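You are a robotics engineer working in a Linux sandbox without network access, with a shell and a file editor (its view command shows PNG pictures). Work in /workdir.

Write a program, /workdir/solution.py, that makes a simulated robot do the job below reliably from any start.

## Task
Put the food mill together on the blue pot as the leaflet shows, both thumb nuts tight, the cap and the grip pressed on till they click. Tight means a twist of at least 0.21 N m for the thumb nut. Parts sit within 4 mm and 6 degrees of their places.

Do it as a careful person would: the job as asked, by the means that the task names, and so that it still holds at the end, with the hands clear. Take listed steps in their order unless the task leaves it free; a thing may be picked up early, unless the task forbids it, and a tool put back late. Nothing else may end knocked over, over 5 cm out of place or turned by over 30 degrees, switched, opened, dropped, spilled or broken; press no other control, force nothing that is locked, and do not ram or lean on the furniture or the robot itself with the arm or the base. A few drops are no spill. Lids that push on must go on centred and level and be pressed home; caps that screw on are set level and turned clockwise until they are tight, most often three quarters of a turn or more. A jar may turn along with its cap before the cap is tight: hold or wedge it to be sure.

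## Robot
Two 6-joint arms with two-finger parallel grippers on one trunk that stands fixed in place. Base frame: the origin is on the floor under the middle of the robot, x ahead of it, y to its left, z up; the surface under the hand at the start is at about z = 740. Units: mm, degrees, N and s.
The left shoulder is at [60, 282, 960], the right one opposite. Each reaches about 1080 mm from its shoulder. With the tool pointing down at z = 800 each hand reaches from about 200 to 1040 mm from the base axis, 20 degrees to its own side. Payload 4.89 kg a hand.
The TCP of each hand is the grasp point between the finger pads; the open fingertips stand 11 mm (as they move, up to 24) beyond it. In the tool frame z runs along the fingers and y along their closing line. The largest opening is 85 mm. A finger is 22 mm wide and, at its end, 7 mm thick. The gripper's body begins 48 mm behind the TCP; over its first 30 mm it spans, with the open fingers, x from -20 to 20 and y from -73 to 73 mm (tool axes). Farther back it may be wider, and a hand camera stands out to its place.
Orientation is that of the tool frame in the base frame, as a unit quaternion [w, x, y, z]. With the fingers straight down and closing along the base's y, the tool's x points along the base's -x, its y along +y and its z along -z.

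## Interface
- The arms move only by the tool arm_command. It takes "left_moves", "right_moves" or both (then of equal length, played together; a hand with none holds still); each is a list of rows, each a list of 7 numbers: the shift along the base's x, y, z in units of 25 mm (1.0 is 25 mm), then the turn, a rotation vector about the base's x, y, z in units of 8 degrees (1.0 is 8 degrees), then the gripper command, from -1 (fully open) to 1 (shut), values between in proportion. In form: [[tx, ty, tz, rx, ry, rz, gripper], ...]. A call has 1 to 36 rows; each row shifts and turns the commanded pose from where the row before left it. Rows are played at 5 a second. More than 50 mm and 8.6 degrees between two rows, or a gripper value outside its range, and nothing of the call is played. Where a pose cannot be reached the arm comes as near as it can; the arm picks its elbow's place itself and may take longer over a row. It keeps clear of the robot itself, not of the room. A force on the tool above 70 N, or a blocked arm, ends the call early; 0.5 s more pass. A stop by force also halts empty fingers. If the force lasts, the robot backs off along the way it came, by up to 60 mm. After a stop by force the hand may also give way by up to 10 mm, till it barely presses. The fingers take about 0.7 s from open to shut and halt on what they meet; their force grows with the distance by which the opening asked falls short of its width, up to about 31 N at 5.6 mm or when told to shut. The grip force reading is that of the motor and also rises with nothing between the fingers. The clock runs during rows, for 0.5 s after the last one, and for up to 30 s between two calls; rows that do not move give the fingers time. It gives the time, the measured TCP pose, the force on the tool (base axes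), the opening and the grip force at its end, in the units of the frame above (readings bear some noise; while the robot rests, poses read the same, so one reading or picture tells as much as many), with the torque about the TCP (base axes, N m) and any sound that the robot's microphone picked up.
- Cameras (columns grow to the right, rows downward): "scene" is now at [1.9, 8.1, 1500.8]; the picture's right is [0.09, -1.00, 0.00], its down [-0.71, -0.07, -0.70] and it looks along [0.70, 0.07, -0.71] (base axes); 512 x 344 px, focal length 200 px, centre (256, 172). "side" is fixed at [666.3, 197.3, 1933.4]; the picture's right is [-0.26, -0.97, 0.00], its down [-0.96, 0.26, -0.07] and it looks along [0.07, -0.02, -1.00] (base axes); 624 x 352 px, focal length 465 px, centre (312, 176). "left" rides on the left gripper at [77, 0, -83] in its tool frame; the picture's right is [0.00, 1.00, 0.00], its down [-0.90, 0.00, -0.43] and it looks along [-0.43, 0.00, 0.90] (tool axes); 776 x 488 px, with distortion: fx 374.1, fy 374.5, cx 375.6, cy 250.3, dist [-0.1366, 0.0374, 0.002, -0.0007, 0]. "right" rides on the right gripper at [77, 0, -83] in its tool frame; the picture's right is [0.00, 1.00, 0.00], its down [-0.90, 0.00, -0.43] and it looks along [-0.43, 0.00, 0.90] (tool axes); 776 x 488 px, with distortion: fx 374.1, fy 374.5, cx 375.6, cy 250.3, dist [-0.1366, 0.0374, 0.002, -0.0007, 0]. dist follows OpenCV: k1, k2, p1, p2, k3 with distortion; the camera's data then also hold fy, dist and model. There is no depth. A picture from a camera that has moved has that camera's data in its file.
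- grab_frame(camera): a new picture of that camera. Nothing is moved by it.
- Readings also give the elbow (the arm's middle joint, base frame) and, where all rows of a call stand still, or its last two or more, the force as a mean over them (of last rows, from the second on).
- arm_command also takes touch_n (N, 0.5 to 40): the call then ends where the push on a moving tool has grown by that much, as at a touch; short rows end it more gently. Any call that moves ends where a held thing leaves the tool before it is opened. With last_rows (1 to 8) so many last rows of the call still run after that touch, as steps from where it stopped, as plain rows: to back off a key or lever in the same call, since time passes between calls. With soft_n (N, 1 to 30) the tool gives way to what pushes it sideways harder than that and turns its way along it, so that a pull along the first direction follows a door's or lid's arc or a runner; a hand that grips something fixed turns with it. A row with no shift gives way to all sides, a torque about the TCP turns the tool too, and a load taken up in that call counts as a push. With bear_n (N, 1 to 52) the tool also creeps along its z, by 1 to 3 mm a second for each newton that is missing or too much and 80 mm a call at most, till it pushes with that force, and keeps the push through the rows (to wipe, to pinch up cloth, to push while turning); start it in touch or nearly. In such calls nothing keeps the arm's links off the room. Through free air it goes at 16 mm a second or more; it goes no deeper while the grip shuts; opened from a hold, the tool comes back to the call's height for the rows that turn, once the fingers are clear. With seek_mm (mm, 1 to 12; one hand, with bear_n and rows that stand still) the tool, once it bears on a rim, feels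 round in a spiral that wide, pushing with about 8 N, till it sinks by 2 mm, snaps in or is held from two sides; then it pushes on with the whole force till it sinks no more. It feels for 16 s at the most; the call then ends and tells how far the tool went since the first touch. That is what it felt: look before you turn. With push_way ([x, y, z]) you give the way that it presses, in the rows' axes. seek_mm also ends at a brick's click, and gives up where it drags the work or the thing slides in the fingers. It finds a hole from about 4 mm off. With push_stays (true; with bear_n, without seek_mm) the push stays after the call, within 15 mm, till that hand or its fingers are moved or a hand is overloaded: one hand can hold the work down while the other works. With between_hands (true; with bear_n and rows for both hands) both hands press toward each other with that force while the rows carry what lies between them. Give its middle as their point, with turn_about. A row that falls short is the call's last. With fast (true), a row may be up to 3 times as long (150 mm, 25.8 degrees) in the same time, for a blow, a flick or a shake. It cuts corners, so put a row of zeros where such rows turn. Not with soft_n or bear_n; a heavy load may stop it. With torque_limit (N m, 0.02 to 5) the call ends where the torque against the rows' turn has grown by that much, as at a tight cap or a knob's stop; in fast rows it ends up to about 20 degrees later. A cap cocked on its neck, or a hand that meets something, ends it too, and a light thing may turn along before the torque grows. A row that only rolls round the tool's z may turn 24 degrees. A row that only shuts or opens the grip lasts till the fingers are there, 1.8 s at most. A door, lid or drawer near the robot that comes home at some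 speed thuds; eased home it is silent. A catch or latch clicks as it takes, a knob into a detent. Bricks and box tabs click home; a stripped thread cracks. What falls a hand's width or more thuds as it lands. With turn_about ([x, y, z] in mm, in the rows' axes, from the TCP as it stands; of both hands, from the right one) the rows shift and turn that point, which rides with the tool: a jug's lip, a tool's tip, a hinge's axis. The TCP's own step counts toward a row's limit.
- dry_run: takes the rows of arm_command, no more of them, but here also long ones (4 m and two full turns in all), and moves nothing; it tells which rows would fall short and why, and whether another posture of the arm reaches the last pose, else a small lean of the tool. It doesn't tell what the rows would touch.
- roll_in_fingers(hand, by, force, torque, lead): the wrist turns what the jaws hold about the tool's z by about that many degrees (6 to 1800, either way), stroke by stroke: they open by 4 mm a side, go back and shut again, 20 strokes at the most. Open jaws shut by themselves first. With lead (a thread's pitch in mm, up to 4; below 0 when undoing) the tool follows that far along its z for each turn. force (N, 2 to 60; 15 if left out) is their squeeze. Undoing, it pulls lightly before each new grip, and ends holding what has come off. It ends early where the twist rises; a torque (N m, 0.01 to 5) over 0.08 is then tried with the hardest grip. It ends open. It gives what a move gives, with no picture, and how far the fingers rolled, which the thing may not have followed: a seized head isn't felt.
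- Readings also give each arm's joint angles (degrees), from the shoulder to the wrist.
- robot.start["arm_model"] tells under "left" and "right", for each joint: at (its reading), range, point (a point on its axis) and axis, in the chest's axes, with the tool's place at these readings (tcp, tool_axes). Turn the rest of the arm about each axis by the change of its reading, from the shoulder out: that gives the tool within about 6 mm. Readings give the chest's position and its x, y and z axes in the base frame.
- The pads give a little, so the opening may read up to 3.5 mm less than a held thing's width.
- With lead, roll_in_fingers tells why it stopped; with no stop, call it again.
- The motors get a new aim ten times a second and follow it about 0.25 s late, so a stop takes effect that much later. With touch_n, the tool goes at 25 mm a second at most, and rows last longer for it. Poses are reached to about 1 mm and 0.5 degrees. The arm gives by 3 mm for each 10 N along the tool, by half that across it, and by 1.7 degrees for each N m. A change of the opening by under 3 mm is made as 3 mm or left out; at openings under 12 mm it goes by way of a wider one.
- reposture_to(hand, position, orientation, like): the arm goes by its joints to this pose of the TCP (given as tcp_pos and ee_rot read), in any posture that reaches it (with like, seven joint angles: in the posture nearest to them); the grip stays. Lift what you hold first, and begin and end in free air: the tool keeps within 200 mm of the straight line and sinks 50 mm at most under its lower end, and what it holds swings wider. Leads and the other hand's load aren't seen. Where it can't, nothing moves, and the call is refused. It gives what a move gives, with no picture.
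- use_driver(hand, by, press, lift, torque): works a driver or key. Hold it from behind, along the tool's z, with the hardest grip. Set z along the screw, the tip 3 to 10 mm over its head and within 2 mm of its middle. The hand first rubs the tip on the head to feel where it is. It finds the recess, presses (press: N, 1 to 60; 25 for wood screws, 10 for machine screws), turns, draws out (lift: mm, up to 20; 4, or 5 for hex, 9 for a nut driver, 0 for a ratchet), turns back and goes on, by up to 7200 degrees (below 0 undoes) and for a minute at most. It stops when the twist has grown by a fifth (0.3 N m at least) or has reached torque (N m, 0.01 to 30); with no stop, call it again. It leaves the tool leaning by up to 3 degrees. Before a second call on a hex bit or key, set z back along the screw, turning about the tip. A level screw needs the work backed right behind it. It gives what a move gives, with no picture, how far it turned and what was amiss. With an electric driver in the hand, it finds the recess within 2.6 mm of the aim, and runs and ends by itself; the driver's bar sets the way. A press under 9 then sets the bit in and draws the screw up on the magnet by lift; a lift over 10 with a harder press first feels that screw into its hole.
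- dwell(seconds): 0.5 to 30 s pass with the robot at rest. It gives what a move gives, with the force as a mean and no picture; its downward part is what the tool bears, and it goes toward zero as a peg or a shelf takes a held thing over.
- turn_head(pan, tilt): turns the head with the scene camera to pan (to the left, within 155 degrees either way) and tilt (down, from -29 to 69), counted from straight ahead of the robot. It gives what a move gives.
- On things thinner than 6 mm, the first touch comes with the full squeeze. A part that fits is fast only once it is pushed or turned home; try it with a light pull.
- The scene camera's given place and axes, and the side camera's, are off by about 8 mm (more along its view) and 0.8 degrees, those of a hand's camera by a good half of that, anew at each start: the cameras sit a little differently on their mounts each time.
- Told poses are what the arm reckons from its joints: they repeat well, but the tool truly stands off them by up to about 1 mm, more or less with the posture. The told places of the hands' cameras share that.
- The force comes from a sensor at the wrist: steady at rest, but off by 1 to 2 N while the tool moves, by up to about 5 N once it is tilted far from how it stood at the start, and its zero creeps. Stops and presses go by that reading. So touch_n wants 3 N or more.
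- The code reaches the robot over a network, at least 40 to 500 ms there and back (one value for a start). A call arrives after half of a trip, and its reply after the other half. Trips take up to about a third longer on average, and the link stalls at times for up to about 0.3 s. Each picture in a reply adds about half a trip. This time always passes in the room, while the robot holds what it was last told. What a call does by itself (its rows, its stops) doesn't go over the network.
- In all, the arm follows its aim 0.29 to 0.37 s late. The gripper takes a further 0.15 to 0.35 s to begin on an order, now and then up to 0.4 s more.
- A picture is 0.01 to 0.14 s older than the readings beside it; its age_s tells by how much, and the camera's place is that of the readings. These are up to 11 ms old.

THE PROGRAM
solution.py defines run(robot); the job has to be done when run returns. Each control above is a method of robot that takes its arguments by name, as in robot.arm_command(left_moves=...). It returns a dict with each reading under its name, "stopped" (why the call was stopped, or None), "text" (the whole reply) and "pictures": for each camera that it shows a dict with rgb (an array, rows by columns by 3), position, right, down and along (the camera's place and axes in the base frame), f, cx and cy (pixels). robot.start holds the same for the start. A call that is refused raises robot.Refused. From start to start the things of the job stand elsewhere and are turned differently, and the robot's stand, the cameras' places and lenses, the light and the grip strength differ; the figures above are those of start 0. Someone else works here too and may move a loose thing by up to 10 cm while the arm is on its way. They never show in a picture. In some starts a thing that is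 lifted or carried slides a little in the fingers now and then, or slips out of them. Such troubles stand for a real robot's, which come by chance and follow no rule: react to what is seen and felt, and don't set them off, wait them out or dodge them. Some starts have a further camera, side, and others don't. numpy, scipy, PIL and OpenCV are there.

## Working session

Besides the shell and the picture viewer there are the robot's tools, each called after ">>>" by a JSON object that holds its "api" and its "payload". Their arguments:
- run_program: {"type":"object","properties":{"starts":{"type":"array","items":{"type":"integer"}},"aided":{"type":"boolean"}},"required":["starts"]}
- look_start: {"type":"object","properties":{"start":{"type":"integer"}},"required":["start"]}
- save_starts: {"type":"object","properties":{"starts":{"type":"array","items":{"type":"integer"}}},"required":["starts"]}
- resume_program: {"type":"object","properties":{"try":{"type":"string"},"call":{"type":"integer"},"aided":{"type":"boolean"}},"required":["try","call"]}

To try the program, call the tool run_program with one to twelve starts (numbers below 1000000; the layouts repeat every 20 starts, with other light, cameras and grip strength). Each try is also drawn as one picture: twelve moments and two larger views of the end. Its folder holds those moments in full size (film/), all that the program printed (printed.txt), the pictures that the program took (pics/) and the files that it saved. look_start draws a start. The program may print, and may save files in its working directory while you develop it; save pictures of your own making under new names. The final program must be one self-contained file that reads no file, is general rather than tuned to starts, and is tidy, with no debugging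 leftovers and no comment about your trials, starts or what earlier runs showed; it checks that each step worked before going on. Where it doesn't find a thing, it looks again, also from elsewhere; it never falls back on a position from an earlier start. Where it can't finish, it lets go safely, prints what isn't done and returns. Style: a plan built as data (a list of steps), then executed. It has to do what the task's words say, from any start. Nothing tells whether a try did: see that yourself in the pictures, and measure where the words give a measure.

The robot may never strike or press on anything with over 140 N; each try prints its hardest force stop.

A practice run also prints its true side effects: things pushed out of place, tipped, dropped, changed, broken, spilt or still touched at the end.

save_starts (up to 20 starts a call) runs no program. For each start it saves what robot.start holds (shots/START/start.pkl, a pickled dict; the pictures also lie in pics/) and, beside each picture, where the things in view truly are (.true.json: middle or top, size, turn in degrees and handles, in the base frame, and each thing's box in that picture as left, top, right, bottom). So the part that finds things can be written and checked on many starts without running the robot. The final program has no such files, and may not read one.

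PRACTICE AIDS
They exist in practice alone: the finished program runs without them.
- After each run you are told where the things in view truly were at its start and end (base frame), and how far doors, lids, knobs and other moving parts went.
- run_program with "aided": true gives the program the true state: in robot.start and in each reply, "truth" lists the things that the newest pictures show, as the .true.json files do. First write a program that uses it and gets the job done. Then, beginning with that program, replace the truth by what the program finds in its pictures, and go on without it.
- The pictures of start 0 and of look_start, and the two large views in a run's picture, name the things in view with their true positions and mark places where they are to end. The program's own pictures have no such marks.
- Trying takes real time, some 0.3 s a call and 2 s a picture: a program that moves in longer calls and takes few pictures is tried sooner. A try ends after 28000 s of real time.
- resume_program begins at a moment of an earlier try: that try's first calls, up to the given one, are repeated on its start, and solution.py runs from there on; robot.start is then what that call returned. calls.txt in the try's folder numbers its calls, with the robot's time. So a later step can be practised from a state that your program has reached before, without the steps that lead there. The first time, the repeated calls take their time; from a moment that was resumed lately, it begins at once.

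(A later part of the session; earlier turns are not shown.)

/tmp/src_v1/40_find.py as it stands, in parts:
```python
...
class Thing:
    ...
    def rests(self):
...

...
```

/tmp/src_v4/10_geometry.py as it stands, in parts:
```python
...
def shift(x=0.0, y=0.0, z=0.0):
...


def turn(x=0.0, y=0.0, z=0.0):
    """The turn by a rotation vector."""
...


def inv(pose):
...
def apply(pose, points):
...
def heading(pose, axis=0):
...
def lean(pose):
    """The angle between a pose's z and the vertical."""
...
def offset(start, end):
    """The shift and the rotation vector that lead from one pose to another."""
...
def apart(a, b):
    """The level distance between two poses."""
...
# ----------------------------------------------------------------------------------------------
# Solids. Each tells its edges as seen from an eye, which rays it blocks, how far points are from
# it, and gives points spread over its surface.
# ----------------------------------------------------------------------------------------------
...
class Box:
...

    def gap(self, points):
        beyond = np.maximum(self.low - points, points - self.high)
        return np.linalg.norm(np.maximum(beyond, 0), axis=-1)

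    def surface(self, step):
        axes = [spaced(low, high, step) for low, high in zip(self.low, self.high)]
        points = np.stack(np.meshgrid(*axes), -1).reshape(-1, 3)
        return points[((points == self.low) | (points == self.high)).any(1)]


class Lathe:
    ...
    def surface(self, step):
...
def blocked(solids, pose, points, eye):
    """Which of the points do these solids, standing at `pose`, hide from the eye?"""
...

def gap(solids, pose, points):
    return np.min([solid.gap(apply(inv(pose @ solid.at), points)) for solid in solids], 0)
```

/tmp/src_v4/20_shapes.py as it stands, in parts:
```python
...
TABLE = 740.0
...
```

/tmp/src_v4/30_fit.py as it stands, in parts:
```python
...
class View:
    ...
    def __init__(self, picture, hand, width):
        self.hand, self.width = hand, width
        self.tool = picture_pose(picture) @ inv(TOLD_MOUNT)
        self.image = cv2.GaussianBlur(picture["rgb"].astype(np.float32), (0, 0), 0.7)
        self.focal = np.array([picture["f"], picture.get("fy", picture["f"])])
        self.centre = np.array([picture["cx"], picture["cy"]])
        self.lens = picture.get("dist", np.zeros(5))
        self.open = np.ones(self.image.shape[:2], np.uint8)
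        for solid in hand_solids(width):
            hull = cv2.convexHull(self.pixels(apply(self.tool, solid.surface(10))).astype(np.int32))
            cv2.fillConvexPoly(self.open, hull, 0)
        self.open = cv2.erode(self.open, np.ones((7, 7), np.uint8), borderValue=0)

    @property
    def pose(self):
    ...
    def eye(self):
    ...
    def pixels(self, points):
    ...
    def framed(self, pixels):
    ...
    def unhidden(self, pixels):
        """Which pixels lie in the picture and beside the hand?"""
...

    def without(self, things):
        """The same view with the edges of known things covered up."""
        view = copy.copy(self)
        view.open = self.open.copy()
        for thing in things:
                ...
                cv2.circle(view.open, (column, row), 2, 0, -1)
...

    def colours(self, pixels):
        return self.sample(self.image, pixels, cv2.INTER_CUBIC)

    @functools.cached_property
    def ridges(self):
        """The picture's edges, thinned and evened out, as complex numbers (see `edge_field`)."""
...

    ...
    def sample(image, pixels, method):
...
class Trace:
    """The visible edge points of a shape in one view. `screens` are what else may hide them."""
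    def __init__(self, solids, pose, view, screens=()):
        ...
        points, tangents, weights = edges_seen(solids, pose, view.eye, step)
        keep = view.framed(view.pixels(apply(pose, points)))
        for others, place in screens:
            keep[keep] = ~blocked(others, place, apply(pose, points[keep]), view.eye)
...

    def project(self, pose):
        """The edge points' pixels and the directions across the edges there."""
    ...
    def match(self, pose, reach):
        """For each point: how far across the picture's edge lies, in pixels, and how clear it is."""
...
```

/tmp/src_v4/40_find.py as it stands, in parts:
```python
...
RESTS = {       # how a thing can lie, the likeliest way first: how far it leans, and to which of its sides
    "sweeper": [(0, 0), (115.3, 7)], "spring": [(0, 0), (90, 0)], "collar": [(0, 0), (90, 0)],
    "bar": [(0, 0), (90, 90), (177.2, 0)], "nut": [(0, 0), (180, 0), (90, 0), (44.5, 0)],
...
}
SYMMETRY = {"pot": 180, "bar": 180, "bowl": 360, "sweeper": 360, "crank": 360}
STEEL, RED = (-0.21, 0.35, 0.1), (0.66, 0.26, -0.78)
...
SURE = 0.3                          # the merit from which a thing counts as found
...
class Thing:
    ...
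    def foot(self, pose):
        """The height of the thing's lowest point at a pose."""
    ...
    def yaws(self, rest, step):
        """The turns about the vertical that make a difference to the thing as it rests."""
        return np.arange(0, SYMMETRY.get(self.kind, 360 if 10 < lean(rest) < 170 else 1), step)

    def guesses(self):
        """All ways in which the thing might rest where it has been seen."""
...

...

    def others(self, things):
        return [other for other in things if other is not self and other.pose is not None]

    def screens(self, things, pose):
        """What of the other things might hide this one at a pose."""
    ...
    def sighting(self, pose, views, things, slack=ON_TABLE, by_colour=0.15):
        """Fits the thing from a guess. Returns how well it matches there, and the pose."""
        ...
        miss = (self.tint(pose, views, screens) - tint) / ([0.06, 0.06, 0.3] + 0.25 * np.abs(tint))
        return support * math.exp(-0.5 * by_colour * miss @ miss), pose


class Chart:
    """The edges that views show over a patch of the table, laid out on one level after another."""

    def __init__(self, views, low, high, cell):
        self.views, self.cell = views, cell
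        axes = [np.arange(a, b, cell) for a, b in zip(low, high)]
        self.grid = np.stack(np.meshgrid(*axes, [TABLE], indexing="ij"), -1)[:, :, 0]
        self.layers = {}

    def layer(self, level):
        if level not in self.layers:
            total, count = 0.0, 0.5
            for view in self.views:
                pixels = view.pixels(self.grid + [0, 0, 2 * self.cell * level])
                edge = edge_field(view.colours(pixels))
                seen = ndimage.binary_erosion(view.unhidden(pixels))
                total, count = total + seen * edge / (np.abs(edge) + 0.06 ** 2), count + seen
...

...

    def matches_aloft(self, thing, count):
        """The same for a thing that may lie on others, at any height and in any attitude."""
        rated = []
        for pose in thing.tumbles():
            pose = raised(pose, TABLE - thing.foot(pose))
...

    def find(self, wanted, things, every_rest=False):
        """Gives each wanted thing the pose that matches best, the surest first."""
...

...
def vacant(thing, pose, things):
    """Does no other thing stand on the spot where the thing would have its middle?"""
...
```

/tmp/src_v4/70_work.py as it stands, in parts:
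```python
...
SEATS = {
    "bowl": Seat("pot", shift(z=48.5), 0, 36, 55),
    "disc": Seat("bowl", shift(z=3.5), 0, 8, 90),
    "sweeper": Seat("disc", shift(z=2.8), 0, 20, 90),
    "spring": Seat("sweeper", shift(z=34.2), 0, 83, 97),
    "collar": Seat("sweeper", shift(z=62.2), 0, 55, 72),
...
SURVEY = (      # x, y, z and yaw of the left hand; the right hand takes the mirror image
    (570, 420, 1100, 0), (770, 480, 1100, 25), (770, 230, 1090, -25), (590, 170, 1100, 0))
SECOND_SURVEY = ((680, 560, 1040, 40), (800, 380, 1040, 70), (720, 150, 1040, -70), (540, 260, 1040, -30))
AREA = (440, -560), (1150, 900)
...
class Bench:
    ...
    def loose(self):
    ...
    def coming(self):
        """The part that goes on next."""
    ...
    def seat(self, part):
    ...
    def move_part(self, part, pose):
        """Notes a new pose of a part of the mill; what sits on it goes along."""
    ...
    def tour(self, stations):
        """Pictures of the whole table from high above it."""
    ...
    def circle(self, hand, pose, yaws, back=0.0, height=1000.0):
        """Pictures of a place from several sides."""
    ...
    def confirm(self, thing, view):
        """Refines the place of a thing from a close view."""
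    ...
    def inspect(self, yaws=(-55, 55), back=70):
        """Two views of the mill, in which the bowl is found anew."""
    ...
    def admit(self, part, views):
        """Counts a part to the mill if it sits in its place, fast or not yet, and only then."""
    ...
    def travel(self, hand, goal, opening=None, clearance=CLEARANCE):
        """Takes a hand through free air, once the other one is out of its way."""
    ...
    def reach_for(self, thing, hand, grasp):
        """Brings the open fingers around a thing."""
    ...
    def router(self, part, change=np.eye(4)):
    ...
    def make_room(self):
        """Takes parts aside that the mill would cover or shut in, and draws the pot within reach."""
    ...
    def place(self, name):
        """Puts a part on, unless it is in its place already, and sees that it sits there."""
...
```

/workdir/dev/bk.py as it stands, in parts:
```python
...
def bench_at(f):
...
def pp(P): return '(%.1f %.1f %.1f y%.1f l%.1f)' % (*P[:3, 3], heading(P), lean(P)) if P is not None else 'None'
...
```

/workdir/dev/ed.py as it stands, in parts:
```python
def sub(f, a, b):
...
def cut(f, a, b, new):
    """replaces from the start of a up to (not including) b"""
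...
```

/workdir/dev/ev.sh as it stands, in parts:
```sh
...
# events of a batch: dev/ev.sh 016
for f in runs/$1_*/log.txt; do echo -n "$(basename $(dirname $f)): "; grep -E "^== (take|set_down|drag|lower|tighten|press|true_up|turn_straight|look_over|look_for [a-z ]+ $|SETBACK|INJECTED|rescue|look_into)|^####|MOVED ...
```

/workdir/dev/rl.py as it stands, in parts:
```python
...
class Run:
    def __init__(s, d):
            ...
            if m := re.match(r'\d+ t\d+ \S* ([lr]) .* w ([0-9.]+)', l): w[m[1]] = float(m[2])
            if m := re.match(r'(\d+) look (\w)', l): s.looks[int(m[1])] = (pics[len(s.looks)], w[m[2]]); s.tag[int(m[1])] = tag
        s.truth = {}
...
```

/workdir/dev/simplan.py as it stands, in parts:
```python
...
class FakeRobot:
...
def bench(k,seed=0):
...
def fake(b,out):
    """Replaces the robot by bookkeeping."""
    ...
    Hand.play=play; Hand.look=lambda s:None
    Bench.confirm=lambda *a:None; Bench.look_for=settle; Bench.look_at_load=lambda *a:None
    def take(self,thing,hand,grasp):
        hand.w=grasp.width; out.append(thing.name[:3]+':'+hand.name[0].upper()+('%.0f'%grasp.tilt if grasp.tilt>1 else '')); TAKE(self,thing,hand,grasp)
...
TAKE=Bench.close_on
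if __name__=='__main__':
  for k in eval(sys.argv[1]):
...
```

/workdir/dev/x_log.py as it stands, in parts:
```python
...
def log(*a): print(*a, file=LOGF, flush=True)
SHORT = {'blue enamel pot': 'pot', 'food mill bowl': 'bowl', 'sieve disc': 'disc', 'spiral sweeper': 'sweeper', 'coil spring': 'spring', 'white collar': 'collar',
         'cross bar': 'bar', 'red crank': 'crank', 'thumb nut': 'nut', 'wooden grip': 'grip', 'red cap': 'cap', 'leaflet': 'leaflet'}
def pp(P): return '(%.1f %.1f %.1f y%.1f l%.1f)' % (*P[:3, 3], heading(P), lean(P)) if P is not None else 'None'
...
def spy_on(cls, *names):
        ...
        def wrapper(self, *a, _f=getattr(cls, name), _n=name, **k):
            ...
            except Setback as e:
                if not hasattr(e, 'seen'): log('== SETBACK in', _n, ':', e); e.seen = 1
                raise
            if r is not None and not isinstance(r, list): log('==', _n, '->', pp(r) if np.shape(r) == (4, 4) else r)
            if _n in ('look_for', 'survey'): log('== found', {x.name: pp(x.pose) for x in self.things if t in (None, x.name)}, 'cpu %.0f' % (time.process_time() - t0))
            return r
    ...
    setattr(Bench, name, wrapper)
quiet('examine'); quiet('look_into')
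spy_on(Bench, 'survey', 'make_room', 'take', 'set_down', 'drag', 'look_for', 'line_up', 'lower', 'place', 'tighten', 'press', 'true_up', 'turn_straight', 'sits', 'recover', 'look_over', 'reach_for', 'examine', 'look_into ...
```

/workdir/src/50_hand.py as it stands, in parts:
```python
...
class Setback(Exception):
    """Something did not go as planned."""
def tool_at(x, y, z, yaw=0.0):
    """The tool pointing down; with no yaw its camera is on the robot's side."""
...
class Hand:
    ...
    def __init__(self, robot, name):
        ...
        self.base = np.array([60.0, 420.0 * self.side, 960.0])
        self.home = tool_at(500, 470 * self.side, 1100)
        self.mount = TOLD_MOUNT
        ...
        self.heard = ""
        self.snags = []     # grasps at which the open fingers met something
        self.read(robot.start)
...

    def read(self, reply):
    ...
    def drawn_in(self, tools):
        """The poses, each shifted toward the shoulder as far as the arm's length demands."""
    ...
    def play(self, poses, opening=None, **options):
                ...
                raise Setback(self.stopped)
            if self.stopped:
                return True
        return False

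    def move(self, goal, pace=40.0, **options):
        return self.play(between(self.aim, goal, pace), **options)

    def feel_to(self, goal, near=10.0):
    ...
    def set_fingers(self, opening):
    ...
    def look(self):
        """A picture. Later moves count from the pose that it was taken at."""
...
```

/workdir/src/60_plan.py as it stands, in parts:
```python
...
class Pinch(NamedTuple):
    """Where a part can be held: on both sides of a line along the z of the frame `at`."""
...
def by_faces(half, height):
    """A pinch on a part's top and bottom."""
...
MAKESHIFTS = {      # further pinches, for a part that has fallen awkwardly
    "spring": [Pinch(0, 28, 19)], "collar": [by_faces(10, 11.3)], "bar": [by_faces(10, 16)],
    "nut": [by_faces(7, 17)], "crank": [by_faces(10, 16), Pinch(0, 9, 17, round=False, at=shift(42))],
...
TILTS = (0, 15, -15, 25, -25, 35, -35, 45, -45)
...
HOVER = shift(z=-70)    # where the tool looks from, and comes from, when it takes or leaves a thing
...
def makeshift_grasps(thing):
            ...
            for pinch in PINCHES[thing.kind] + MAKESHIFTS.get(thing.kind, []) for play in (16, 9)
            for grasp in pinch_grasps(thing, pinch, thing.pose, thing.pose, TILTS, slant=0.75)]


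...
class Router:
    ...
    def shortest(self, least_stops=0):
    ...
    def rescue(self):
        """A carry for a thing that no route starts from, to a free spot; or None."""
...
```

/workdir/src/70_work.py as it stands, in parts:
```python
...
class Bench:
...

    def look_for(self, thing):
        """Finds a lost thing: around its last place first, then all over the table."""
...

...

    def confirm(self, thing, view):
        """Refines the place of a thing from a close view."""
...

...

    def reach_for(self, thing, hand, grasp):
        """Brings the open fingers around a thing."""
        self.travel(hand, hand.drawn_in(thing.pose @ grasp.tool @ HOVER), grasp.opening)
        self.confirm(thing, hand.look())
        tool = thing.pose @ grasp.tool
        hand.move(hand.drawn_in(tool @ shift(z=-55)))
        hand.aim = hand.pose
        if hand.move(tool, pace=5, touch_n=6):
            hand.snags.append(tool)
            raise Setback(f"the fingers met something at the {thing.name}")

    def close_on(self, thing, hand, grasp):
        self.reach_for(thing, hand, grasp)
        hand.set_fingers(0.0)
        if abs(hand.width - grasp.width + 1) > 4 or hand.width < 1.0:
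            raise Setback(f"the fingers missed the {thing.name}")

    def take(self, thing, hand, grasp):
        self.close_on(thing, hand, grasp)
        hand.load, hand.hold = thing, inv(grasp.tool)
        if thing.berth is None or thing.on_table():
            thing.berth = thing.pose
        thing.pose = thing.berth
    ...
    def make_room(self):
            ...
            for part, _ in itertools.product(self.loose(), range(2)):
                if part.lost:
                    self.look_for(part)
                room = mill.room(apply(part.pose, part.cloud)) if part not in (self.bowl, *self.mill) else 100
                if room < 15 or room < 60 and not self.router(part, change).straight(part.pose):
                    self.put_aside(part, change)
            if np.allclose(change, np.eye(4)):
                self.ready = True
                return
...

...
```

```bash
cd /workdir; cat > /tmp/e.py <<'E'
exec(open('/workdir/dev/ed.py').read())
H='50_hand.py'; P='60_plan.py'; F='30_fit.py'; D='40_find.py'
# views in which known edges do not count
sub(F,'''        self.open = cv2.erode(self.open, np.ones((7, 7), np.uint8), borderValue=0)
''','''        self.open = cv2.erode(self.open, np.ones((7, 7), np.uint8), borderValue=0)
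        self.fresh = np.ones_like(self.open)        # 0 on the edges that known things account for
''')
cut(F,'    def without(self, things):','    def colours','''    def unexplained(self, pixels):
        return self.sample(self.fresh, pixels, cv2.INTER_NEAREST) > 0

    def without(self, things):
        """The same view, in which the edges of these things tell nothing about any other."""
        view = copy.copy(self)
        view.fresh = self.fresh.copy()
        for thing in things:
            trace = Trace(thing.solids, thing.pose, self, thing.screens(things, thing.pose))
            for column, row in np.rint(trace.project(thing.pose)[0]).astype(int):
                cv2.circle(view.fresh, (column, row), 3, 0, -1)
        view.ridges = self.ridges * view.fresh
        return view

''')
sub(F,'''        keep = view.framed(view.pixels(apply(pose, points)))
''','''        pixels = view.pixels(apply(pose, points))
        keep = view.framed(pixels) & view.unexplained(pixels)
''')
sub(D,'seen = ndimage.binary_erosion(view.unhidden(pixels))','seen = ndimage.binary_erosion(view.unhidden(pixels)) & view.unexplained(pixels)')
cut(D,'    def guesses(self):','    def others','''    def guesses(self, seen):
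        """All ways in which the thing might rest on the table, if it was seen at about this pose."""
        nearest = max(self.rests, key=lambda rest: rest[2, :3] @ seen[2, :3])
        middle, bearing = apply(seen, self.middle), heading(seen @ inv(nearest))
        turned = [turn(z=bearing + yaw) @ rest for rest in self.rests for yaw in self.yaws(rest, 30)]
        return [shift(*(middle - apply(pose, self.middle))[:2]) @ pose for pose in turned]

    def tumbles(self, seen):
        """Attitudes that the thing may have after a fall: any if it is round, else near the one seen."""
        dice = np.random.default_rng(self.searches)
        if self.kind in SYMMETRY:
            spread = np.linspace(0.1, 1, 700)[:, None] * 3000 / self.size
            poses = [turn(*step) @ seen for step in dice.normal(size=(700, 3)) * spread]
        else:
            lowest = -1 if max(map(lean, self.rests)) > 170 else 0
            poses = [turn(z=137.5 * k) @ turn(y=math.degrees(math.acos(height)))
                     for k, height in enumerate(np.linspace(1, lowest, 200))]
        return [shift(*-apply(pose, self.middle)) @ pose for pose in poses]

''')
sub(D,'''    def matches_aloft(self, thing, count):''','''    def matches_aloft(self, thing, seen, count):''')
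sub(D,'for pose in thing.tumbles():','for pose in thing.tumbles(seen):')
cut(D,'    def find(self, wanted','    @functools.cached_property\n    def bare','''    def sightings(self, wanted, things, every_rest, by_colour):
        """The merits and poses of the matches with the wanted things, the surest first."""
        sightings = [(*thing.sighting(pose, self.views, things, by_colour=by_colour), thing)
                     for thing in wanted for rest in thing.rests[:None if every_rest else 1]
                     for pose in self.matches(thing, rest, things, 8)]
        return sorted(sightings, key=lambda sighting: -sighting[0])

    def find(self, wanted, things, every_rest=False):
        """Gives each wanted thing the pose that matches best."""
        for merit, pose, thing in self.sightings(wanted, things, every_rest, by_colour=1.0):
            if merit > SURE and thing.lost and vacant(thing, pose, things):
                thing.pose, thing.lost = pose, False

''')
cut(W,'    def look_for(self, thing):','    def confirm','''    def searches(self, place):
        """More and more pictures, each time with the area that they cover: around a place at first."""
        views = self.circle(self.nearest(place), place, (-60, 0, 60))
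        yield views, (place[:2, 3] - 240, place[:2, 3] + 240)
        for stations in (SURVEY, SECOND_SURVEY):
            views = views + self.tour(stations)
            yield views, AREA

    def find_mill(self):
        base, before = self.base, self.base.pose
        base.rests = [shift(z=before[2, 3])]
        for views, area in self.searches(before):
            Chart(views, *area, 2.0).find([base], [self.named["leaflet"], *self.loose()])
            if not base.lost:
                change, base.pose = base.pose @ inv(before), before
                return self.move_part(self.pot, change @ self.pot.pose)
        raise Setback(f"the {base.name} is nowhere to be seen")

    def puzzles(self, views):
        """The views, less what the things that are not lost account for."""
        return [view.without([thing for thing in self.things[1:] if not thing.lost]) for view in views]

    def recheck(self, place, views):
        """Sees whether the loose parts around a place still lie where they did."""
        for part in self.loose():
            if not part.lost and apart(part.pose, place) < 90 + part.size:
                part.lost = part.sighting(part.pose, views, self.things)[0] < SURE

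    def clues(self, part):
        """Poses at which a lost part may lie, the likelier first, and how far off each may be."""
        last, tried = part.pose, []
        for stage, (views, area) in enumerate(self.searches(last)):
            if stage == 0:
                self.recheck(last, views)
            chart = Chart(self.puzzles(views), *area, 2.0)
            for merit, pose, _ in chart.sightings([part], self.things, True, by_colour=0.3)[:3]:
                on_the_table = (self.table @ [*pose[:2, 3], 1]).max() < 45
                if merit > 0.2 and on_the_table and all(apart(pose, other) > 20 for other in tried):
                    tried.append(pose)
                    yield pose, 20
            if stage == 0 and part.size > 50:
                yield last, 60
            for vessel in (self.pot, self.bowl) if stage == 1 else ():
                if vessel is not part and (vessel is self.base or vessel not in self.mill):
                    yield shift(*(vessel.pose[:3, 3] - apply(last, part.middle))) @ last, 100

    def examine(self, part, guess, reach):
        """Looks from close by for a part that rests on the table or else on other things.
        Returns the merit of the best match, and the pose."""
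        middle = apply(guess, part.middle)
        yaws, back = ((-110, -37, 37, 110), 15) if reach > 80 else ((-75, 0, 75), 60)
        views = self.puzzles(self.circle(self.nearest(guess), shift(*middle), yaws, back, 890 + part.size))
        return part.make_out(guess, reach, views, self.things)

    def look_for(self, part):
        """Finds a lost part: in its seat, on the table, or in the pot or the bowl."""
        last = part.pose
        part.searches += 1
        if part is self.coming() and apart(last, self.seat(part)) < 60:
            self.admit(part, self.puzzles(self.inspect()))
        if part.lost:
            part.pose = last
            matches = (self.examine(part, *clue) for clue in self.clues(part))
            pose = next((pose for merit, pose in matches if merit > 0.4), None)
            if pose is None:
                raise Setback(f"the {part.name} is nowhere to be seen")
            part.pose, part.lost = pose, False
            part.false_alarms += apart(last, pose) < 8

''')
sub(D,'''        return support * math.exp(-0.5 * by_colour * miss @ miss), pose
''','''        return support * math.exp(-0.5 * by_colour * miss @ miss), pose

    def make_out(self, guess, reach, views, things):
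        """The best sighting within reach of a guess. Unless one of the thing's usual rests is
        convincing, any attitude is tried in which the table or another thing could bear it."""
        sightings = [self.sighting(pose, views, things) for pose in self.guesses(guess)]
        if max(merit for merit, _ in sightings) < 0.65:
            middle, reach = apply(guess, self.middle)[:2], reach + self.size
            chart = Chart(views, middle - reach, middle + reach, max(2.0, self.size / 25))
            props = cKDTree(np.vstack([apply(other.pose, other.cloud) for other in self.others(things)]))
            for pose in chart.matches_aloft(self, guess, 30):
                merit, pose = self.sighting(pose, views, things, (4, 4, 5, 8, 8, 8))
                height = self.foot(pose) - TABLE
                if height > -4 and min(height, props.query(apply(pose, self.cloud))[0].min()) < 5:
                    sightings.append((merit - 0.08, pose))
        return max(sightings, key=lambda sighting: sighting[0])
''')
# arms
sub(H,'self.home = tool_at(500, 470 * self.side, 1100)','self.home = tool_at(470, 620 * self.side, 1100)')
sub(H,'''            if self.stopped:
                return True
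        return False
''','''            if self.stopped:
                return True
            if np.linalg.norm(offset(self.pose, self.aim)[:3]) > 12:
                self.aim = self.pose
                raise Setback(f"the {self.name} arm falls short")
        return False
''')
sub(H,"# grasps at which the open fingers met something","# poses at which a grasp came to nothing")
cut(W,'    def reach_for(self','    def take(self','''    def reach_for(self, thing, hand, grasp):
        """Brings the open fingers around a thing."""
        tool = thing.pose @ grasp.tool
        hand.snags.append(tool)
        self.travel(hand, hand.drawn_in(tool @ HOVER), grasp.opening)
        self.confirm(thing, hand.look())
        tool = thing.pose @ grasp.tool
        hand.move(hand.drawn_in(tool @ shift(z=-55)))
        hand.aim = hand.pose
        if hand.move(tool, pace=5, touch_n=6):
            raise Setback(f"the fingers met something at the {thing.name}")
        hand.snags.pop()

    def close_on(self, thing, hand, grasp):
        self.reach_for(thing, hand, grasp)
        hand.set_fingers(0.0)
        if abs(hand.width - grasp.width + 1) > 4 or hand.width < 1.0:
            hand.snags.append(hand.aim)
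            thing.lost = thing not in self.mill
            raise Setback(f"the fingers missed the {thing.name}")

''')
sub(W,'''        if part.lost:
            self.mill = [other for other in self.mill if other is not part]
            self.look_for(part)
''','''        if part.lost:
            self.mill = [other for other in self.mill if other is not part]
            self.look_for(part)
        for other in self.loose():
            if other.lost:
                self.look_for(other)
''')
E
python3 /tmp/e.py; cat dev/ld.py | head -12; cat /tmp/a0.txt | tail -n +8 | sed -E 's/ (bow|dis|swe|spr|col|bar|fir|sec|cra|cap):[LR]\b//g' | cut -c1-200
```

```text
import glob, pickle, json, sys, types, os
import numpy as np
np.set_printoptions(precision=2, suppress=True, linewidth=200)
sys.path.insert(0, '/workdir/dev')
import dv
exec(''.join(open(f).read() for f in sorted(glob.glob('/workdir/src/*.py'))))
NOM = shift(77, 0, -83.7) @ np.array([[0, -.9024, -.4309, 0], [1, 0, 0, 0], [0, -.4309, .9024, 0], [0, 0, 0, 1]])
NOM[:3, :3] = Rotation.from_matrix(NOM[:3, :3]).as_matrix()
class FH:
    def __init__(s, name, mount): s.name = name; s.told_mount = mount.copy(); s.mount = mount.copy()
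def told_mount0(h):
    d = pickle.load(open('/workdir/shots/0/start.pkl', 'rb'))
7: [0 0 0] swe:R35 gri:L15 gri:R69 gri:L 26s
8: dis:R35 gri:R59 pot:L [-30 20 -20] swe:R35 gri:L 30s
```

```bash
cd /workdir; export OMP_NUM_THREADS=1 OPENBLAS_NUM_THREADS=1; cat > dev/epi.py <<'E'
# offline test of the search code on logged episodes: python3 dev/epi.py 018 [start ...]
exec(open('/workdir/dev/bk.py').read())
import time
SH={'blue enamel pot': 'pot', 'food mill bowl': 'bowl', 'sieve disc': 'disc', 'spiral sweeper': 'sweeper', 'coil spring': 'spring', 'white collar': 'collar','cross bar': 'bar', 'red crank': 'crank', 'thumb nut': 'nut', 'wooden grip': 'grip', 'red cap': 'cap'}
def episodes(R):
    L=open(R.d+'/log.txt').read().split('\n'); n=0; out=[]
    for l in L:
        if m:=re.match(r'(\d+) ',l): n=int(m[1])
        if m:=re.match(r'== look_for ([a-z ]+?) $',l): out.append(dict(name=m[1],n=n,circle=[],examine=[],into=[])); cur='circle'
        elif l.startswith('== examine') and '->' not in l: cur='examine'; out[-1]['examine'].append([])
        elif l.startswith('== look_into'): cur='into'
        elif l.startswith(('== found','== SETBACK','    look_into','    examine')): cur=None
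        elif out and (m:=re.match(r'(\d+) look',l)) and cur: (out[-1][cur][-1] if cur=='examine' else out[-1][cur]).append(int(m[1]))
    return out
def truth_of(R,n,t,pose):
    c=apply(pose,t.middle); T=[x for k in sorted(R.truth) if n-12<=k<=n+8 for x in R.truth[k] if SH.get(x['name'])==t.kind]
    if not T: return 'unseen'
    x=min(T,key=lambda x:np.linalg.norm(c-x['centre'])); return 'err %.0f true t%d y%d'%(np.linalg.norm(c-x['centre']),x['tilt'],x['yaw'])
def setup(R,e):
    b=bench_at(R.d+'/ck_look_for%s_%d.pkl'%(e['name'].replace(' ',''),e['n'])); t=b.named[e['name']]; t.lost=True; return b,t
if __name__=='__main__':
  for d in sorted(glob.glob('/workdir/runs/%s_*'%sys.argv[1])):
    if len(sys.argv)>2 and d.split('start')[1] not in sys.argv[2:]: continue
    R=Run(d); seen={}
    for e in episodes(R):
        seen[e['name']]=seen.get(e['name'],0)+1
        if seen[e['name']]>2 or e['name']=='pot': continue
        b,t=setup(R,e); last=t.pose; t0=time.time()
        views=[R.view(k) for k in e['circle'][:3]]; b.recheck(last,views); pv=b.puzzles(views)
        S=Chart(pv,last[:2,3]-240,last[:2,3]+240,2.0).sightings([t],b.things,True,0.3)[:3]
        print(d[-4:],e['n'],t.name,'lost:',[x.name for x in b.things if x.lost and x is not t],'|',*['%.2f l%.0f %s;'%(m,lean(p),truth_of(R,e['circle'][0],t,p)) for m,p,_ in S],flush=True)
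        if S:
            v=b.puzzles([R.view(k) for k in e['examine'][0]]) if e['examine'] else pv
            m,p=t.make_out(S[0][1],20,v,b.things); print('     ','close' if e['examine'] else 'far  ','%.2f'%m,pp(p),truth_of(R,e['circle'][0],t,p),'%ds'%(time.time()-t0),flush=True)
        if e['into']:
            ves=min(t.others([b.pot,b.bowl]),key=lambda pot:apart(pot.pose,last)); g=shift(*(ves.pose[:3,3]-apply(last,t.middle)))@last
            m,p=t.make_out(g,100,b.puzzles([R.view(k) for k in e['into']]),b.things); print('      into  %.2f'%m,pp(p),truth_of(R,e['into'][0],t,p),'%ds'%(time.time()-t0),flush=True)
E
pkill -f simplan; (python3 dev/epi.py 018 2000 2001 2002 2003 2004 2005 > /tmp/b0.txt 2>&1 &); timeout 570 python3 dev/epi.py 018 2006 2007 2008 2009 2010 2011 > /tmp/b1.txt 2>&1; cat /tmp/b0.txt /tmp/b1.txt | cut -c1-170
```

```text
2000 38 bowl lost: [] | 0.37 l0 err 11 true t6 y-6; 0.05 l0 err 131 true t6 y-6; 0.02 l0 err 61 true t0 y29;
      far   0.64 (832.1 500.2 746.2 y-6.2 l5.9) err 2 true t6 y-6 24s
2000 47 bowl lost: [] | 0.39 l0 err 11 true t6 y-6; 0.04 l0 err 118 true t6 y-6; 0.02 l0 err 208 true t6 y-6;
      far   0.69 (831.8 500.2 746.4 y-6.3 l6.0) err 3 true t6 y-6 23s
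2000 195 second nut lost: [] | 0.27 l44 err 193 true t0 y-24; 0.24 l0 err 193 true t0 y-24; 0.21 l90 err 187 true t0 y-24;
      far   0.29 (453.7 228.4 753.2 y148.8 l73.0) err 210 true t0 y-24 11s
      into  0.38 (803.7 225.8 858.6 y104.4 l20.5) err 112 true t0 y125 28s
2000 244 second nut lost: [] | 0.27 l45 err 375 true t0 y125; 0.24 l0 err 376 true t0 y125; 0.21 l90 err 370 true t0 y125;
      far   0.28 (470.2 242.8 755.1 y-106.5 l90.0) err 371 true t0 y125 11s
      into  0.39 (799.0 238.0 859.3 y-65.0 l25.8) err 106 true t0 y125 27s
2001 98 spring lost: [] | 0.56 l0 err 8 true t90 y163; 0.32 l90 err 261 true t0 y-107; 0.29 l90 err 143 true t0 y-107;
      close 0.69 (702.9 194.7 749.5 y71.3 l90.0) err 1 true t90 y163 3s
2002 38 bowl lost: [] | 0.65 l0 err 1 true t0 y-152; 0.03 l0 err 64 true t0 y-172; 0.03 l0 err 197 true t0 y-152;
      far   0.77 (854.1 483.7 740.0 y-152.0 l0.0) err 1 true t0 y-152 5s
      into  0.04 (827.7 202.4 740.0 y-128.5 l0.0) err 297 true t0 y-152 35s
2002 96 disc lost: [] | 0.90 l0 err 1 true t0 y-54; 0.28 l0 err 198 true t0 y-77; 0.04 l0 err 108 true t0 y-77;
      far   0.94 (896.8 14.2 740.0 y0.0 l0.0) err 1 true t0 y-54 1s
2002 195 bar lost: [] | 0.78 l0 err 1 true t0 y83; 0.62 l177 err 1 true t0 y83; 0.12 l0 err 198 true t0 y83;
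      close 0.83 (715.8 -12.2 740.0 y82.9 l0.0) err 0 true t0 y83 8s
2002 233 first nut lost: [] | 0.81 l0 err 1 true t0 y88; 0.61 l45 err 5 true t0 y88; 0.60 l180 err 1 true t0 y88;
      close 0.84 (618.8 316.5 740.0 y-0.1 l0.0) err 1 true t0 y88 7s
2002 282 second nut lost: [] | 0.70 l90 err 2 true t90 y62; 0.51 l90 err 6 true t90 y62; 0.38 l45 err 4 true t90 y62;
      close 0.56 (582.2 279.6 755.1 y152.9 l90.0) err 2 true t90 y62 16s
2002 298 second nut lost: [] | 0.68 l90 err 1 true t90 y62; 0.40 l45 err 7 true t90 y62; 0.39 l90 err 6 true t90 y62;
      close 0.51 (582.2 279.9 755.1 y152.4 l90.0) err 2 true t90 y62 16s
2003 39 crank lost: [] | 0.89 l0 err 0 true t0 y128; 0.59 l166 err 9 true t0 y128; 0.54 l0 err 0 true t0 y128;
      close 0.90 (654.2 132.1 740.0 y127.9 l0.0) err 1 true t0 y128 16s
2003 206 second nut lost: [] | 0.86 l0 err 1 true t0 y89; 0.64 l45 err 4 true t0 y89; 0.59 l180 err 2 true t0 y89;
      close 0.87 (781.9 372.4 740.0 y0.3 l0.0) err 1 true t0 y89 7s
2003 302 grip lost: [] | 0.11 l0 err 110 true t83 y164; 0.01 l180 err 266 true t83 y164; 0.01 l84 err 275 true t83 y164;
      far   0.13 (646.4 14.2 751.9 y-89.9 l83.7) err 128 true t83 y164 14s
      into  0.06 (690.9 254.8 855.1 y-96.5 l76.3) err 943 true t166 y52 37s
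2003 352 grip lost: [] | 0.09 l0 err 765 true t166 y52; 0.01 l180 err 771 true t166 y52; 0.01 l84 err 753 true t166 y52;
      far   0.13 (646.9 9.3 751.9 y-89.2 l83.7) err 760 true t166 y52 15s
      into  0.06 (690.2 255.7 856.6 y-82.4 l64.1) err 950 true t166 y52 40s
2004 27 disc lost: [] | 0.94 l0 err 1 true t0 y-36; 0.05 l0 err 183 true t0 y-2; 0.04 l0 err 145 true t0 y-2;
      far   0.94 (850.9 -54.2 740.0 y0.2 l0.0) err 1 true t0 y-36 2s
2004 54 spring lost: [] | 0.78 l90 err 1 true t90 y-168; 0.77 l90 err 1 true t90 y-168; 0.24 l0 err 311 true t0 y170;
      close 0.75 (730.9 132.6 749.5 y-77.7 l90.0) err 1 true t90 y-168 3s
2004 112 bowl lost: [] | 0.59 l0 err 1 true t0 y133; 0.13 l0 err 267 true t0 y133; 0.03 l0 err 203 true t0 y133;
      far   0.73 (725.6 511.7 740.0 y132.9 l0.0) err 1 true t0 y133 6s
      into  0.04 (838.8 187.7 740.0 y98.7 l0.0) err 337 true t0 y144 41s
2005 60 sweeper lost: [] | 0.37 l0 err 15 true t19 y76; 0.27 l115 err 198 true t0 y99; 0.25 l115 err 276 true t0 y99;
      close 0.81 (749.3 -177.0 744.2 y76.1 l19.2) err 1 true t19 y76 33s
2005 75 sweeper lost: [] | 0.37 l0 err 15 true t19 y76; 0.18 l115 err 246 true t19 y76; 0.09 l115 err 223 true t19 y76;
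      close 0.80 (749.3 -177.2 744.0 y76.2 l19.0) err 1 true t19 y76 32s
2006 39 second nut lost: [] | 0.87 l0 err 1 true t0 y-84; 0.60 l180 err 2 true t0 y-84; 0.59 l45 err 5 true t0 y-84;
      close 0.70 (685.3 40.2 740.0 y0.1 l0.0) err 1 true t0 y-84 6s
2006 76 bowl lost: [] | 0.62 l0 err 2 true t0 y-161; 0.04 l0 err 89 true t0 y-174; 0.03 l0 err 204 true t0 y-161;
      far   0.70 (943.0 440.2 740.0 y-161.1 l0.0) err 2 true t0 y-161 4s
2006 135 sweeper lost: ['grip'] | 0.90 l0 err 1 true t0 y-23; 0.12 l0 err 213 true t0 y-23; 0.12 l115 err 254 true t0 y35;
      close 0.94 (777.6 -351.8 740.0 y-23.1 l0.0) err 1 true t0 y-23 8s
2006 161 sweeper lost: ['grip'] | 0.30 l0 err 21 true t24 y-33; 0.09 l0 err 212 true t24 y-33; 0.09 l115 err 306 true t24 y-33;
      far   0.73 (649.4 -256.9 749.6 y-32.5 l24.3) err 0 true t24 y-33 24s
      into  0.65 (847.2 157.3 740.0 y-61.1 l0.0) err 466 true t24 y-33 28s
2007 29 spring lost: [] | 0.39 l0 err 12 true t90 y-68; 0.38 l90 err 5 true t90 y-68; 0.27 l90 err 140 true t90 y-68;
      close 0.61 (609.3 370.9 750.3 y-162.5 l95.1) err 1 true t90 y-68 9s
      into  0.20 (781.9 368.1 812.1 y-171.2 l75.6) err 160 true t90 y-68 23s
2007 120 sweeper lost: [] | 0.91 l0 err 1 true t0 y-2; 0.56 l115 err 191 true t0 y-2; 0.20 l115 err 74 true t0 y-2;
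      close 0.89 (878.0 -168.5 740.0 y-1.5 l0.0) err 1 true t0 y-2 9s
2007 169 spring lost: [] | 0.66 l0 err 0 true t0 y-99; 0.25 l90 err 123 true t0 y-99; 0.18 l90 err 8 true t0 y-99;
      close 0.76 (586.9 79.2 740.0 y0.0 l0.0) err 0 true t0 y-99 3s
2007 242 bar lost: [] | 0.38 l90 err 7 true t90 y-69; 0.29 l177 err 4 true t90 y-69; 0.27 l0 err 7 true t90 y-69;
      far   0.72 (729.0 70.2 751.7 y-69.2 l76.4) err 9 true t90 y-69 22s
      into  0.14 (791.7 243.1 752.0 y28.2 l90.0) err 191 true t90 y-69 48s
2007 291 bar lost: [] | 0.42 l90 err 7 true t90 y-69; 0.30 l177 err 4 true t90 y-69; 0.27 l0 err 8 true t90 y-69;
      far   0.71 (729.4 70.4 750.5 y-69.1 l76.0) err 10 true t90 y-69 24s
      into  0.09 (785.7 255.7 756.6 y29.1 l177.2) err 195 true t90 y-69 51s
2008 28 disc lost: [] | 0.91 l0 err 1 true t0 y-86; 0.39 l0 err 206 true t0 y-90; 0.07 l0 err 149 true t0 y-90;
      far   0.94 (926.1 -65.2 740.0 y0.0 l0.0) err 1 true t0 y-86 1s
2008 115 bowl lost: [] | 0.24 l0 err 14 true t7 y13; 0.04 l0 err 145 true t7 y13; 0.03 l0 err 92 true t0 y55;
      far   0.63 (873.2 405.5 747.6 y13.3 l7.4) err 1 true t7 y13 27s
      into  0.07 (861.9 212.8 740.0 y12.0 l0.0) err 200 true t7 y13 59s
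2008 164 bowl lost: [] | 0.23 l0 err 14 true t7 y13; 0.04 l0 err 147 true t7 y13; 0.03 l0 err 185 true t7 y13;
      far   0.63 (873.1 405.6 747.5 y13.3 l7.4) err 1 true t7 y13 30s
      into  0.07 (839.1 182.0 740.0 y76.9 l0.0) err 198 true t7 y13 63s
2009 26 collar lost: [] | 0.75 l0 err 1 true t0 y138; 0.31 l90 err 11 true t0 y138; 0.11 l0 err 304 true t0 y138;
      close 0.77 (586.7 215.5 740.0 y0.2 l0.0) err 1 true t0 y138 3s
2009 81 bowl lost: [] | 0.62 l0 err 1 true t0 y6; 0.05 l0 err 110 true t2 y0; 0.04 l0 err 94 true t2 y0;
      far   0.72 (811.7 612.9 740.0 y5.8 l0.0) err 1 true t0 y6 7s
2009 111 disc lost: [] | 0.63 l0 err 1 true t0 y-92; 0.32 l0 err 50 true t0 y-92; 0.04 l0 err 166 true t0 y-92;
      far   0.72 (820.0 58.8 740.0 y0.0 l0.0) err 1 true t0 y-92 2s
2009 143 sweeper lost: [] | 0.83 l0 err 1 true t0 y-110; 0.26 l115 err 233 true t0 y-75; 0.05 l0 err 307 true t0 y-110;
      close 0.77 (778.8 -193.0 740.0 y-109.5 l0.0) err 1 true t0 y-110 12s
2009 363 cap lost: [] | 0.43 l180 err 3 true t146 y-109; 0.41 l90 err 3 true t146 y-109; 0.39 l0 err 2 true t146 y-109;
      far   0.72 (679.8 158.7 744.7 y110.7 l29.4) err 2 true t146 y-109 10s
      into  0.34 (793.5 270.7 884.7 y72.6 l29.1) err 214 true t146 y-109 25s
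2009 389 cap lost: [] | 0.91 l0 err 1 true t0 y-135; 0.68 l180 err 1 true t0 y-135; 0.56 l90 err 3 true t0 y-135;
      close 0.89 (655.7 101.8 740.0 y-0.4 l0.0) err 1 true t0 y-135 5s
2010 40 bowl lost: [] | 0.74 l0 err 1 true t0 y98; 0.09 l0 err 291 true t0 y98; 0.08 l0 err 264 true t0 y115;
      far   0.79 (718.0 549.1 740.0 y97.6 l0.0) err 1 true t0 y98 7s
2010 87 sweeper lost: [] | 0.90 l0 err 1 true t0 y-31; 0.24 l115 err 243 true t0 y-31; 0.17 l115 err 225 true t0 y-31;
      close 0.93 (835.5 -141.8 740.0 y-30.5 l0.0) err 1 true t0 y-31 10s
2010 181 first nut lost: [] | 0.76 l90 err 1 true t90 y101; 0.63 l90 err 5 true t90 y101; 0.47 l45 err 7 true t90 y101;
      close 0.71 (548.9 15.8 755.1 y-169.0 l90.0) err 2 true t90 y101 8s
2010 243 second nut lost: [] | 0.33 l45 err 173 true t0 y162; 0.29 l180 err 203 true t0 y162; 0.28 l45 err 192 true t0 y162;
      close 0.23 (488.5 273.7 752.6 y-5.2 l54.6) err 138 true t0 y162 17s
2010 258 second nut lost: [] | 0.88 l0 err 2 true t0 y-163; 0.68 l180 err 7 true t0 y-163; 0.28 l90 err 359 true t0 y-147;
      far   0.88 (720.2 29.2 740.0 y-0.3 l0.0) err 2 true t0 y-163 5s
      into  0.45 (828.5 252.3 855.4 y-32.5 l17.7) err 111 true t0 y-147 22s
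2011 38 collar lost: [] | 0.78 l0 err 1 true t0 y149; 0.33 l90 err 11 true t0 y149; 0.16 l90 err 252 true t0 y149;
      close 0.81 (697.3 398.1 740.0 y0.6 l0.0) err 1 true t0 y149 3s
2011 74 disc lost: [] | 0.64 l0 err 1 true t0 y-102; 0.03 l0 err 61 true t0 y-102; 0.02 l0 err 97 true t0 y-102;
      far   0.70 (858.4 8.8 740.0 y0.0 l0.0) err 1 true t0 y-102 2s
2011 90 disc lost: [] | 0.59 l0 err 1 true t0 y-99; 0.45 l0 err 229 true t0 y-99; 0.09 l0 err 175 true t0 y-102;
      far   0.67 (864.6 166.9 740.0 y0.2 l0.0) err 1 true t0 y-99 1s
2011 221 first nut lost: [] | 0.75 l180 err 1 true t180 y159; 0.69 l0 err 1 true t180 y159; 0.58 l45 err 5 true t180 y159;
      close 0.70 (697.1 153.1 757.0 y-179.3 l180.0) err 1 true t180 y159 7s
2011 244 first nut lost: [] | 0.74 l90 err 1 true t90 y57; 0.45 l45 err 5 true t90 y57; 0.40 l0 err 7 true t90 y57;
      close 0.55 (629.9 -45.0 755.1 y147.4 l90.0) err 1 true t90 y57 15s
2011 370 crank lost: [] | 0.77 l90 err 1 true t90 y-93; 0.33 l166 err 16 true t90 y-93; 0.24 l0 err 16 true t90 y-93;
      close 0.80 (752.6 20.0 752.7 y-92.6 l90.0) err 1 true t90 y-93 16s
2011 422 grip lost: [] | 0.53 l84 err 0 true t83 y-89; 0.25 l180 err 15 true t83 y-89; 0.23 l0 err 16 true t83 y-89;
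      close 0.62 (622.6 141.9 751.9 y15.1 l83.7) err 1 true t83 y-89 16s
```

```bash
cd /workdir; export OMP_NUM_THREADS=1 OPENBLAS_NUM_THREADS=1; grep -n "gap(" src/*.py | cut -c1-120; cat > /tmp/e.py <<'E'
exec(open('/workdir/dev/ed.py').read())
G='10_geometry.py'; D='40_find.py'
cut(G,'''    def gap(self, points):
        beyond''','    def surface(self, step):\n        axes','')
cut(G,'''    def gap(self, points):
        flat''','    def surface(self, step):\n        rings','')
cut(G,'def gap(solids',None,'''def sunk(solids, pose, points):
    """How many of the points lie more than 2 mm deep in these solids?"""
    for way in (*np.eye(3), *-np.eye(3)):
        points = points[blocked(solids, pose, points + 2 * way, pose[:3, 3] + 1e5 * way)]
    return len(points)
''')
sub(G,'''# Solids. Each tells its edges as seen from an eye, which rays it blocks, how far points are from
# it, and gives points spread over its surface.''','''# Solids. Each tells its edges as seen from an eye and which rays it blocks, and gives points
# spread over its surface.''')
sub(D,'''        return np.arange(0, SYMMETRY.get(self.kind, 360 if 10 < lean(rest) < 170 else 1), step)''','''        return np.arange(0, 360 if 10 < lean(rest) < 170 else SYMMETRY.get(self.kind, 1), step)''')
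cut(D,'    def make_out(self','class Chart','''    def fits_in(self, pose, things):
        """Could the thing lie so, borne by the table or by other things and not cutting into them?"""
        others = np.vstack([apply(other.pose, other.cloud) for other in self.others(things) if not other.lost])
        height, gap = self.foot(pose) - TABLE, cKDTree(others).query(apply(pose, self.cloud))[0].min()
        return height > -4 and min(height, gap) < 5 and sunk(self.solids, pose, others) < 3

    def make_out(self, guess, reach, views, things):
        """The best sighting within reach of a guess: in one of the thing's usual rests if that is
        convincing, else in any attitude."""
        sightings = [self.sighting(pose, views, things) for pose in self.guesses(guess) if vacant(self, pose, things)]
        if all(merit < 0.65 for merit, _ in sightings):
            middle, reach = apply(guess, self.middle)[:2], reach + self.size
            chart = Chart(views, middle - reach, middle + reach, max(2.0, self.size / 25))
            for pose in chart.matches_aloft(self, guess, 30):
                merit, pose = self.sighting(pose, views, things, (4, 4, 5, 8, 8, 8))
                sightings.append((merit - 0.08, pose))
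        sightings.sort(key=lambda sighting: -sighting[0])
        return next((sighting for sighting in sightings if self.fits_in(sighting[1], things)), (0.0, guess))


''')
E
python3 /tmp/e.py; cat > /tmp/t.py <<'E'
exec(open('/workdir/dev/epi.py').read().split("if __name__")[0])
R=Run('runs/018_start2005'); e=episodes(R)[0]; b,t=setup(R,e)
v=b.puzzles([R.view(k) for k in e['examine'][0]])
m,p=t.make_out(shift(749.6,-180,740)@turn(z=68),20,v,b.things); up=p[2,:3]; print(m,pp(p),up.round(3),'side',math.degrees(math.atan2(-up[1],-up[0])), t.foot(p))
for s in range(0,360,20): print(s, round(float((turn(y=19)@turn(z=-s))[2,:3]@up),4),end='; ')
E
python3 /tmp/t.py
```

```text
src/10_geometry.py:130:    def gap(self, points):
src/10_geometry.py:192:    def gap(self, points):
src/10_geometry.py:282:def gap(solids, pose, points):
src/10_geometry.py:283:    return np.min([solid.gap(apply(inv(pose @ solid.at), points)) for solid in solids], 0)
0.8163774821402857 (749.3 -177.0 744.1 y76.0 l19.2) [0.3 0.1 0.9] side -158.04226639501888 738.5742644849702
0 0.7936; 20 0.7859; 40 0.7911; 60 0.8086; 80 0.8363; 100 0.8707; 120 0.9079; 140 0.9433; 160 0.9725; 180 0.9922; 200 0.9999; 220 0.9947; 240 0.9772; 260 0.9496; 280 0.9151; 300 0.8779; 320 0.8426; 340 0.8133; 
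```

```bash
cd /workdir; export OMP_NUM_THREADS=1 OPENBLAS_NUM_THREADS=1; cat > /tmp/e.py <<'E'
exec(open('/workdir/dev/ed.py').read())
D='40_find.py'; P='60_plan.py'
cut(D,'    "sweeper": [(0, 0), (115.3, 7)]','SYMMETRY = ','''    "sweeper": [(0, 0), (115.3, 7), (19.2, 202)], "spring": [(0, 0), (90, 0)], "collar": [(0, 0), (90, 0)],
    "bar": [(0, 0), (90, 90), (177.2, 0)], "nut": [(0, 0), (180, 0), (90, 0), (44.5, 0)],
    "crank": [(0, 0), (90, 87), (90, -87), (165.6, 180)], "cap": [(0, 0), (90, 0), (146, 0), (180, 0)],
    "grip": [(83.7, 0), (0, 0), (180, 0)],
}
''')
sub(P,'"spring": [Pinch(0, 28, 19)], "collar"','"spring": [Pinch(0, 28, 19), by_faces(8, 28)], "collar"')
sub(P,'thing.pose, thing.pose, TILTS, slant=0.75)','thing.pose, thing.pose, (*TILTS, 55, -55, 65, -65), slant=0.75)')
E
python3 /tmp/e.py; cat > dev/hem.py <<'E'
# parts that have rolled against the pot: can they be taken?
exec(open('/workdir/dev/simplan.py').read().split("if __name__")[0])
for name,ri in eval(sys.argv[1]):
    out=[]
    for k,bearing in enumerate(range(0,360,30)):
        b=bench(k,1); o=[]; fake(b,o); b.make_room()
        for n in SEATS:
            t=b.named[n]
            if n==name: break
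            t.pose=b.seat(t); b.mill.append(t)
        P=turn(z=90+np.random.default_rng(k).normal()*15)@t.rests[ri]; P=shift(*-apply(P,t.middle)[:2])@P
        r=88.5-apply(P,t.cloud)[:,0].min()+1
        t.pose=shift(*b.pot.pose[:2,3])@turn(z=bearing)@shift(r)@P
        t0=time.time(); R=b.router(t); s='route' if R.shortest() else 'rescue' if R.rescue() else 'NONE'
        if s=='NONE' and hasattr(R,'nudge'): s='nudge' if R.nudge() else 'NONE'
        out.append('%d:%s'%(bearing,s)+('(%ds)'%(time.time()-t0) if time.time()-t0>20 else ''))
    print(name,ri,*out,flush=True)
E
(python3 dev/hem.py '[("spring",1),("first nut",2),("collar",0)]' > /tmp/h0.txt 2>&1 &) ; timeout 575 python3 dev/hem.py '[("grip",0),("cap",1),("first nut",0)]' > /tmp/h1.txt 2>&1; cat /tmp/h0.txt /tmp/h1.txt
```

```text
Traceback (most recent call last):
  File "/workdir/dev/hem.py", line 6, in <module>
    b=bench(k,1); o=[]; fake(b,o); b.make_room()
                                   ~~~~~~~~~~~^^
  File "<string>", line 1758, in make_room
  File "<string>", line 1485, in find_mill
  File "<string>", line 840, in find
  File "<string>", line 835, in sightings
  File "<string>", line 812, in matches
  File "<string>", line 803, in score
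  File "<string>", line 789, in layer
AttributeError: 'NoneType' object has no attribute 'pixels'
Traceback (most recent call last):
  File "/workdir/dev/hem.py", line 6, in <module>
    b=bench(k,1); o=[]; fake(b,o); b.make_room()
                                   ~~~~~~~~~~~^^
  File "<string>", line 1758, in make_room
  File "<string>", line 1485, in find_mill
  File "<string>", line 840, in find
  File "<string>", line 835, in sightings
  File "<string>", line 812, in matches
  File "<string>", line 803, in score
  File "<string>", line 789, in layer
AttributeError: 'NoneType' object has no attribute 'pixels'
```

```bash
cd /workdir; export OMP_NUM_THREADS=1 OPENBLAS_NUM_THREADS=1; sed -i "s/Bench.look_for=settle/Bench.look_for=settle; Bench.find_mill=lambda s:setattr(s.base,'lost',False)/" dev/simplan.py; (python3 dev/hem.py '[("spring",1),("first nut",2),("collar",0)]' > /tmp/h0.txt 2>&1 &) ; timeout 575 python3 dev/hem.py '[("grip",0),("cap",1),("first nut",0)]' > /tmp/h1.txt 2>&1; cat /tmp/h0.txt /tmp/h1.txt
```

```text
spring 1 0:NONE 30:NONE 60:NONE 90:NONE 120:NONE 150:NONE 180:NONE 210:rescue 240:NONE 270:NONE 300:NONE 330:NONE
first nut 2 0:NONE 30:NONE 60:rescue 90:NONE 120:rescue 150:rescue 180:NONE 210:rescue 240:NONE 270:rescue 300:NONE 330:NONE
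collar 0 0:NONE 30:NONE 60:rescue 90:NONE 120:route 150:route 180:NONE 210:route 240:rescue 270:rescue 300:NONE 330:NONE
grip 0 0:NONE 30:NONE 60:NONE 90:NONE 120:rescue 150:rescue 180:NONE 210:rescue 240:rescue 270:rescue 300:NONE 330:NONE
cap 1 0:NONE 30:NONE 60:NONE 90:NONE 120:NONE 150:NONE 180:NONE 210:rescue 240:NONE 270:NONE 300:NONE 330:NONE
first nut 0 0:NONE 30:NONE 60:rescue 90:rescue 120:route 150:route 180:NONE 210:route 240:rescue 270:rescue 300:NONE 330:NONE
```

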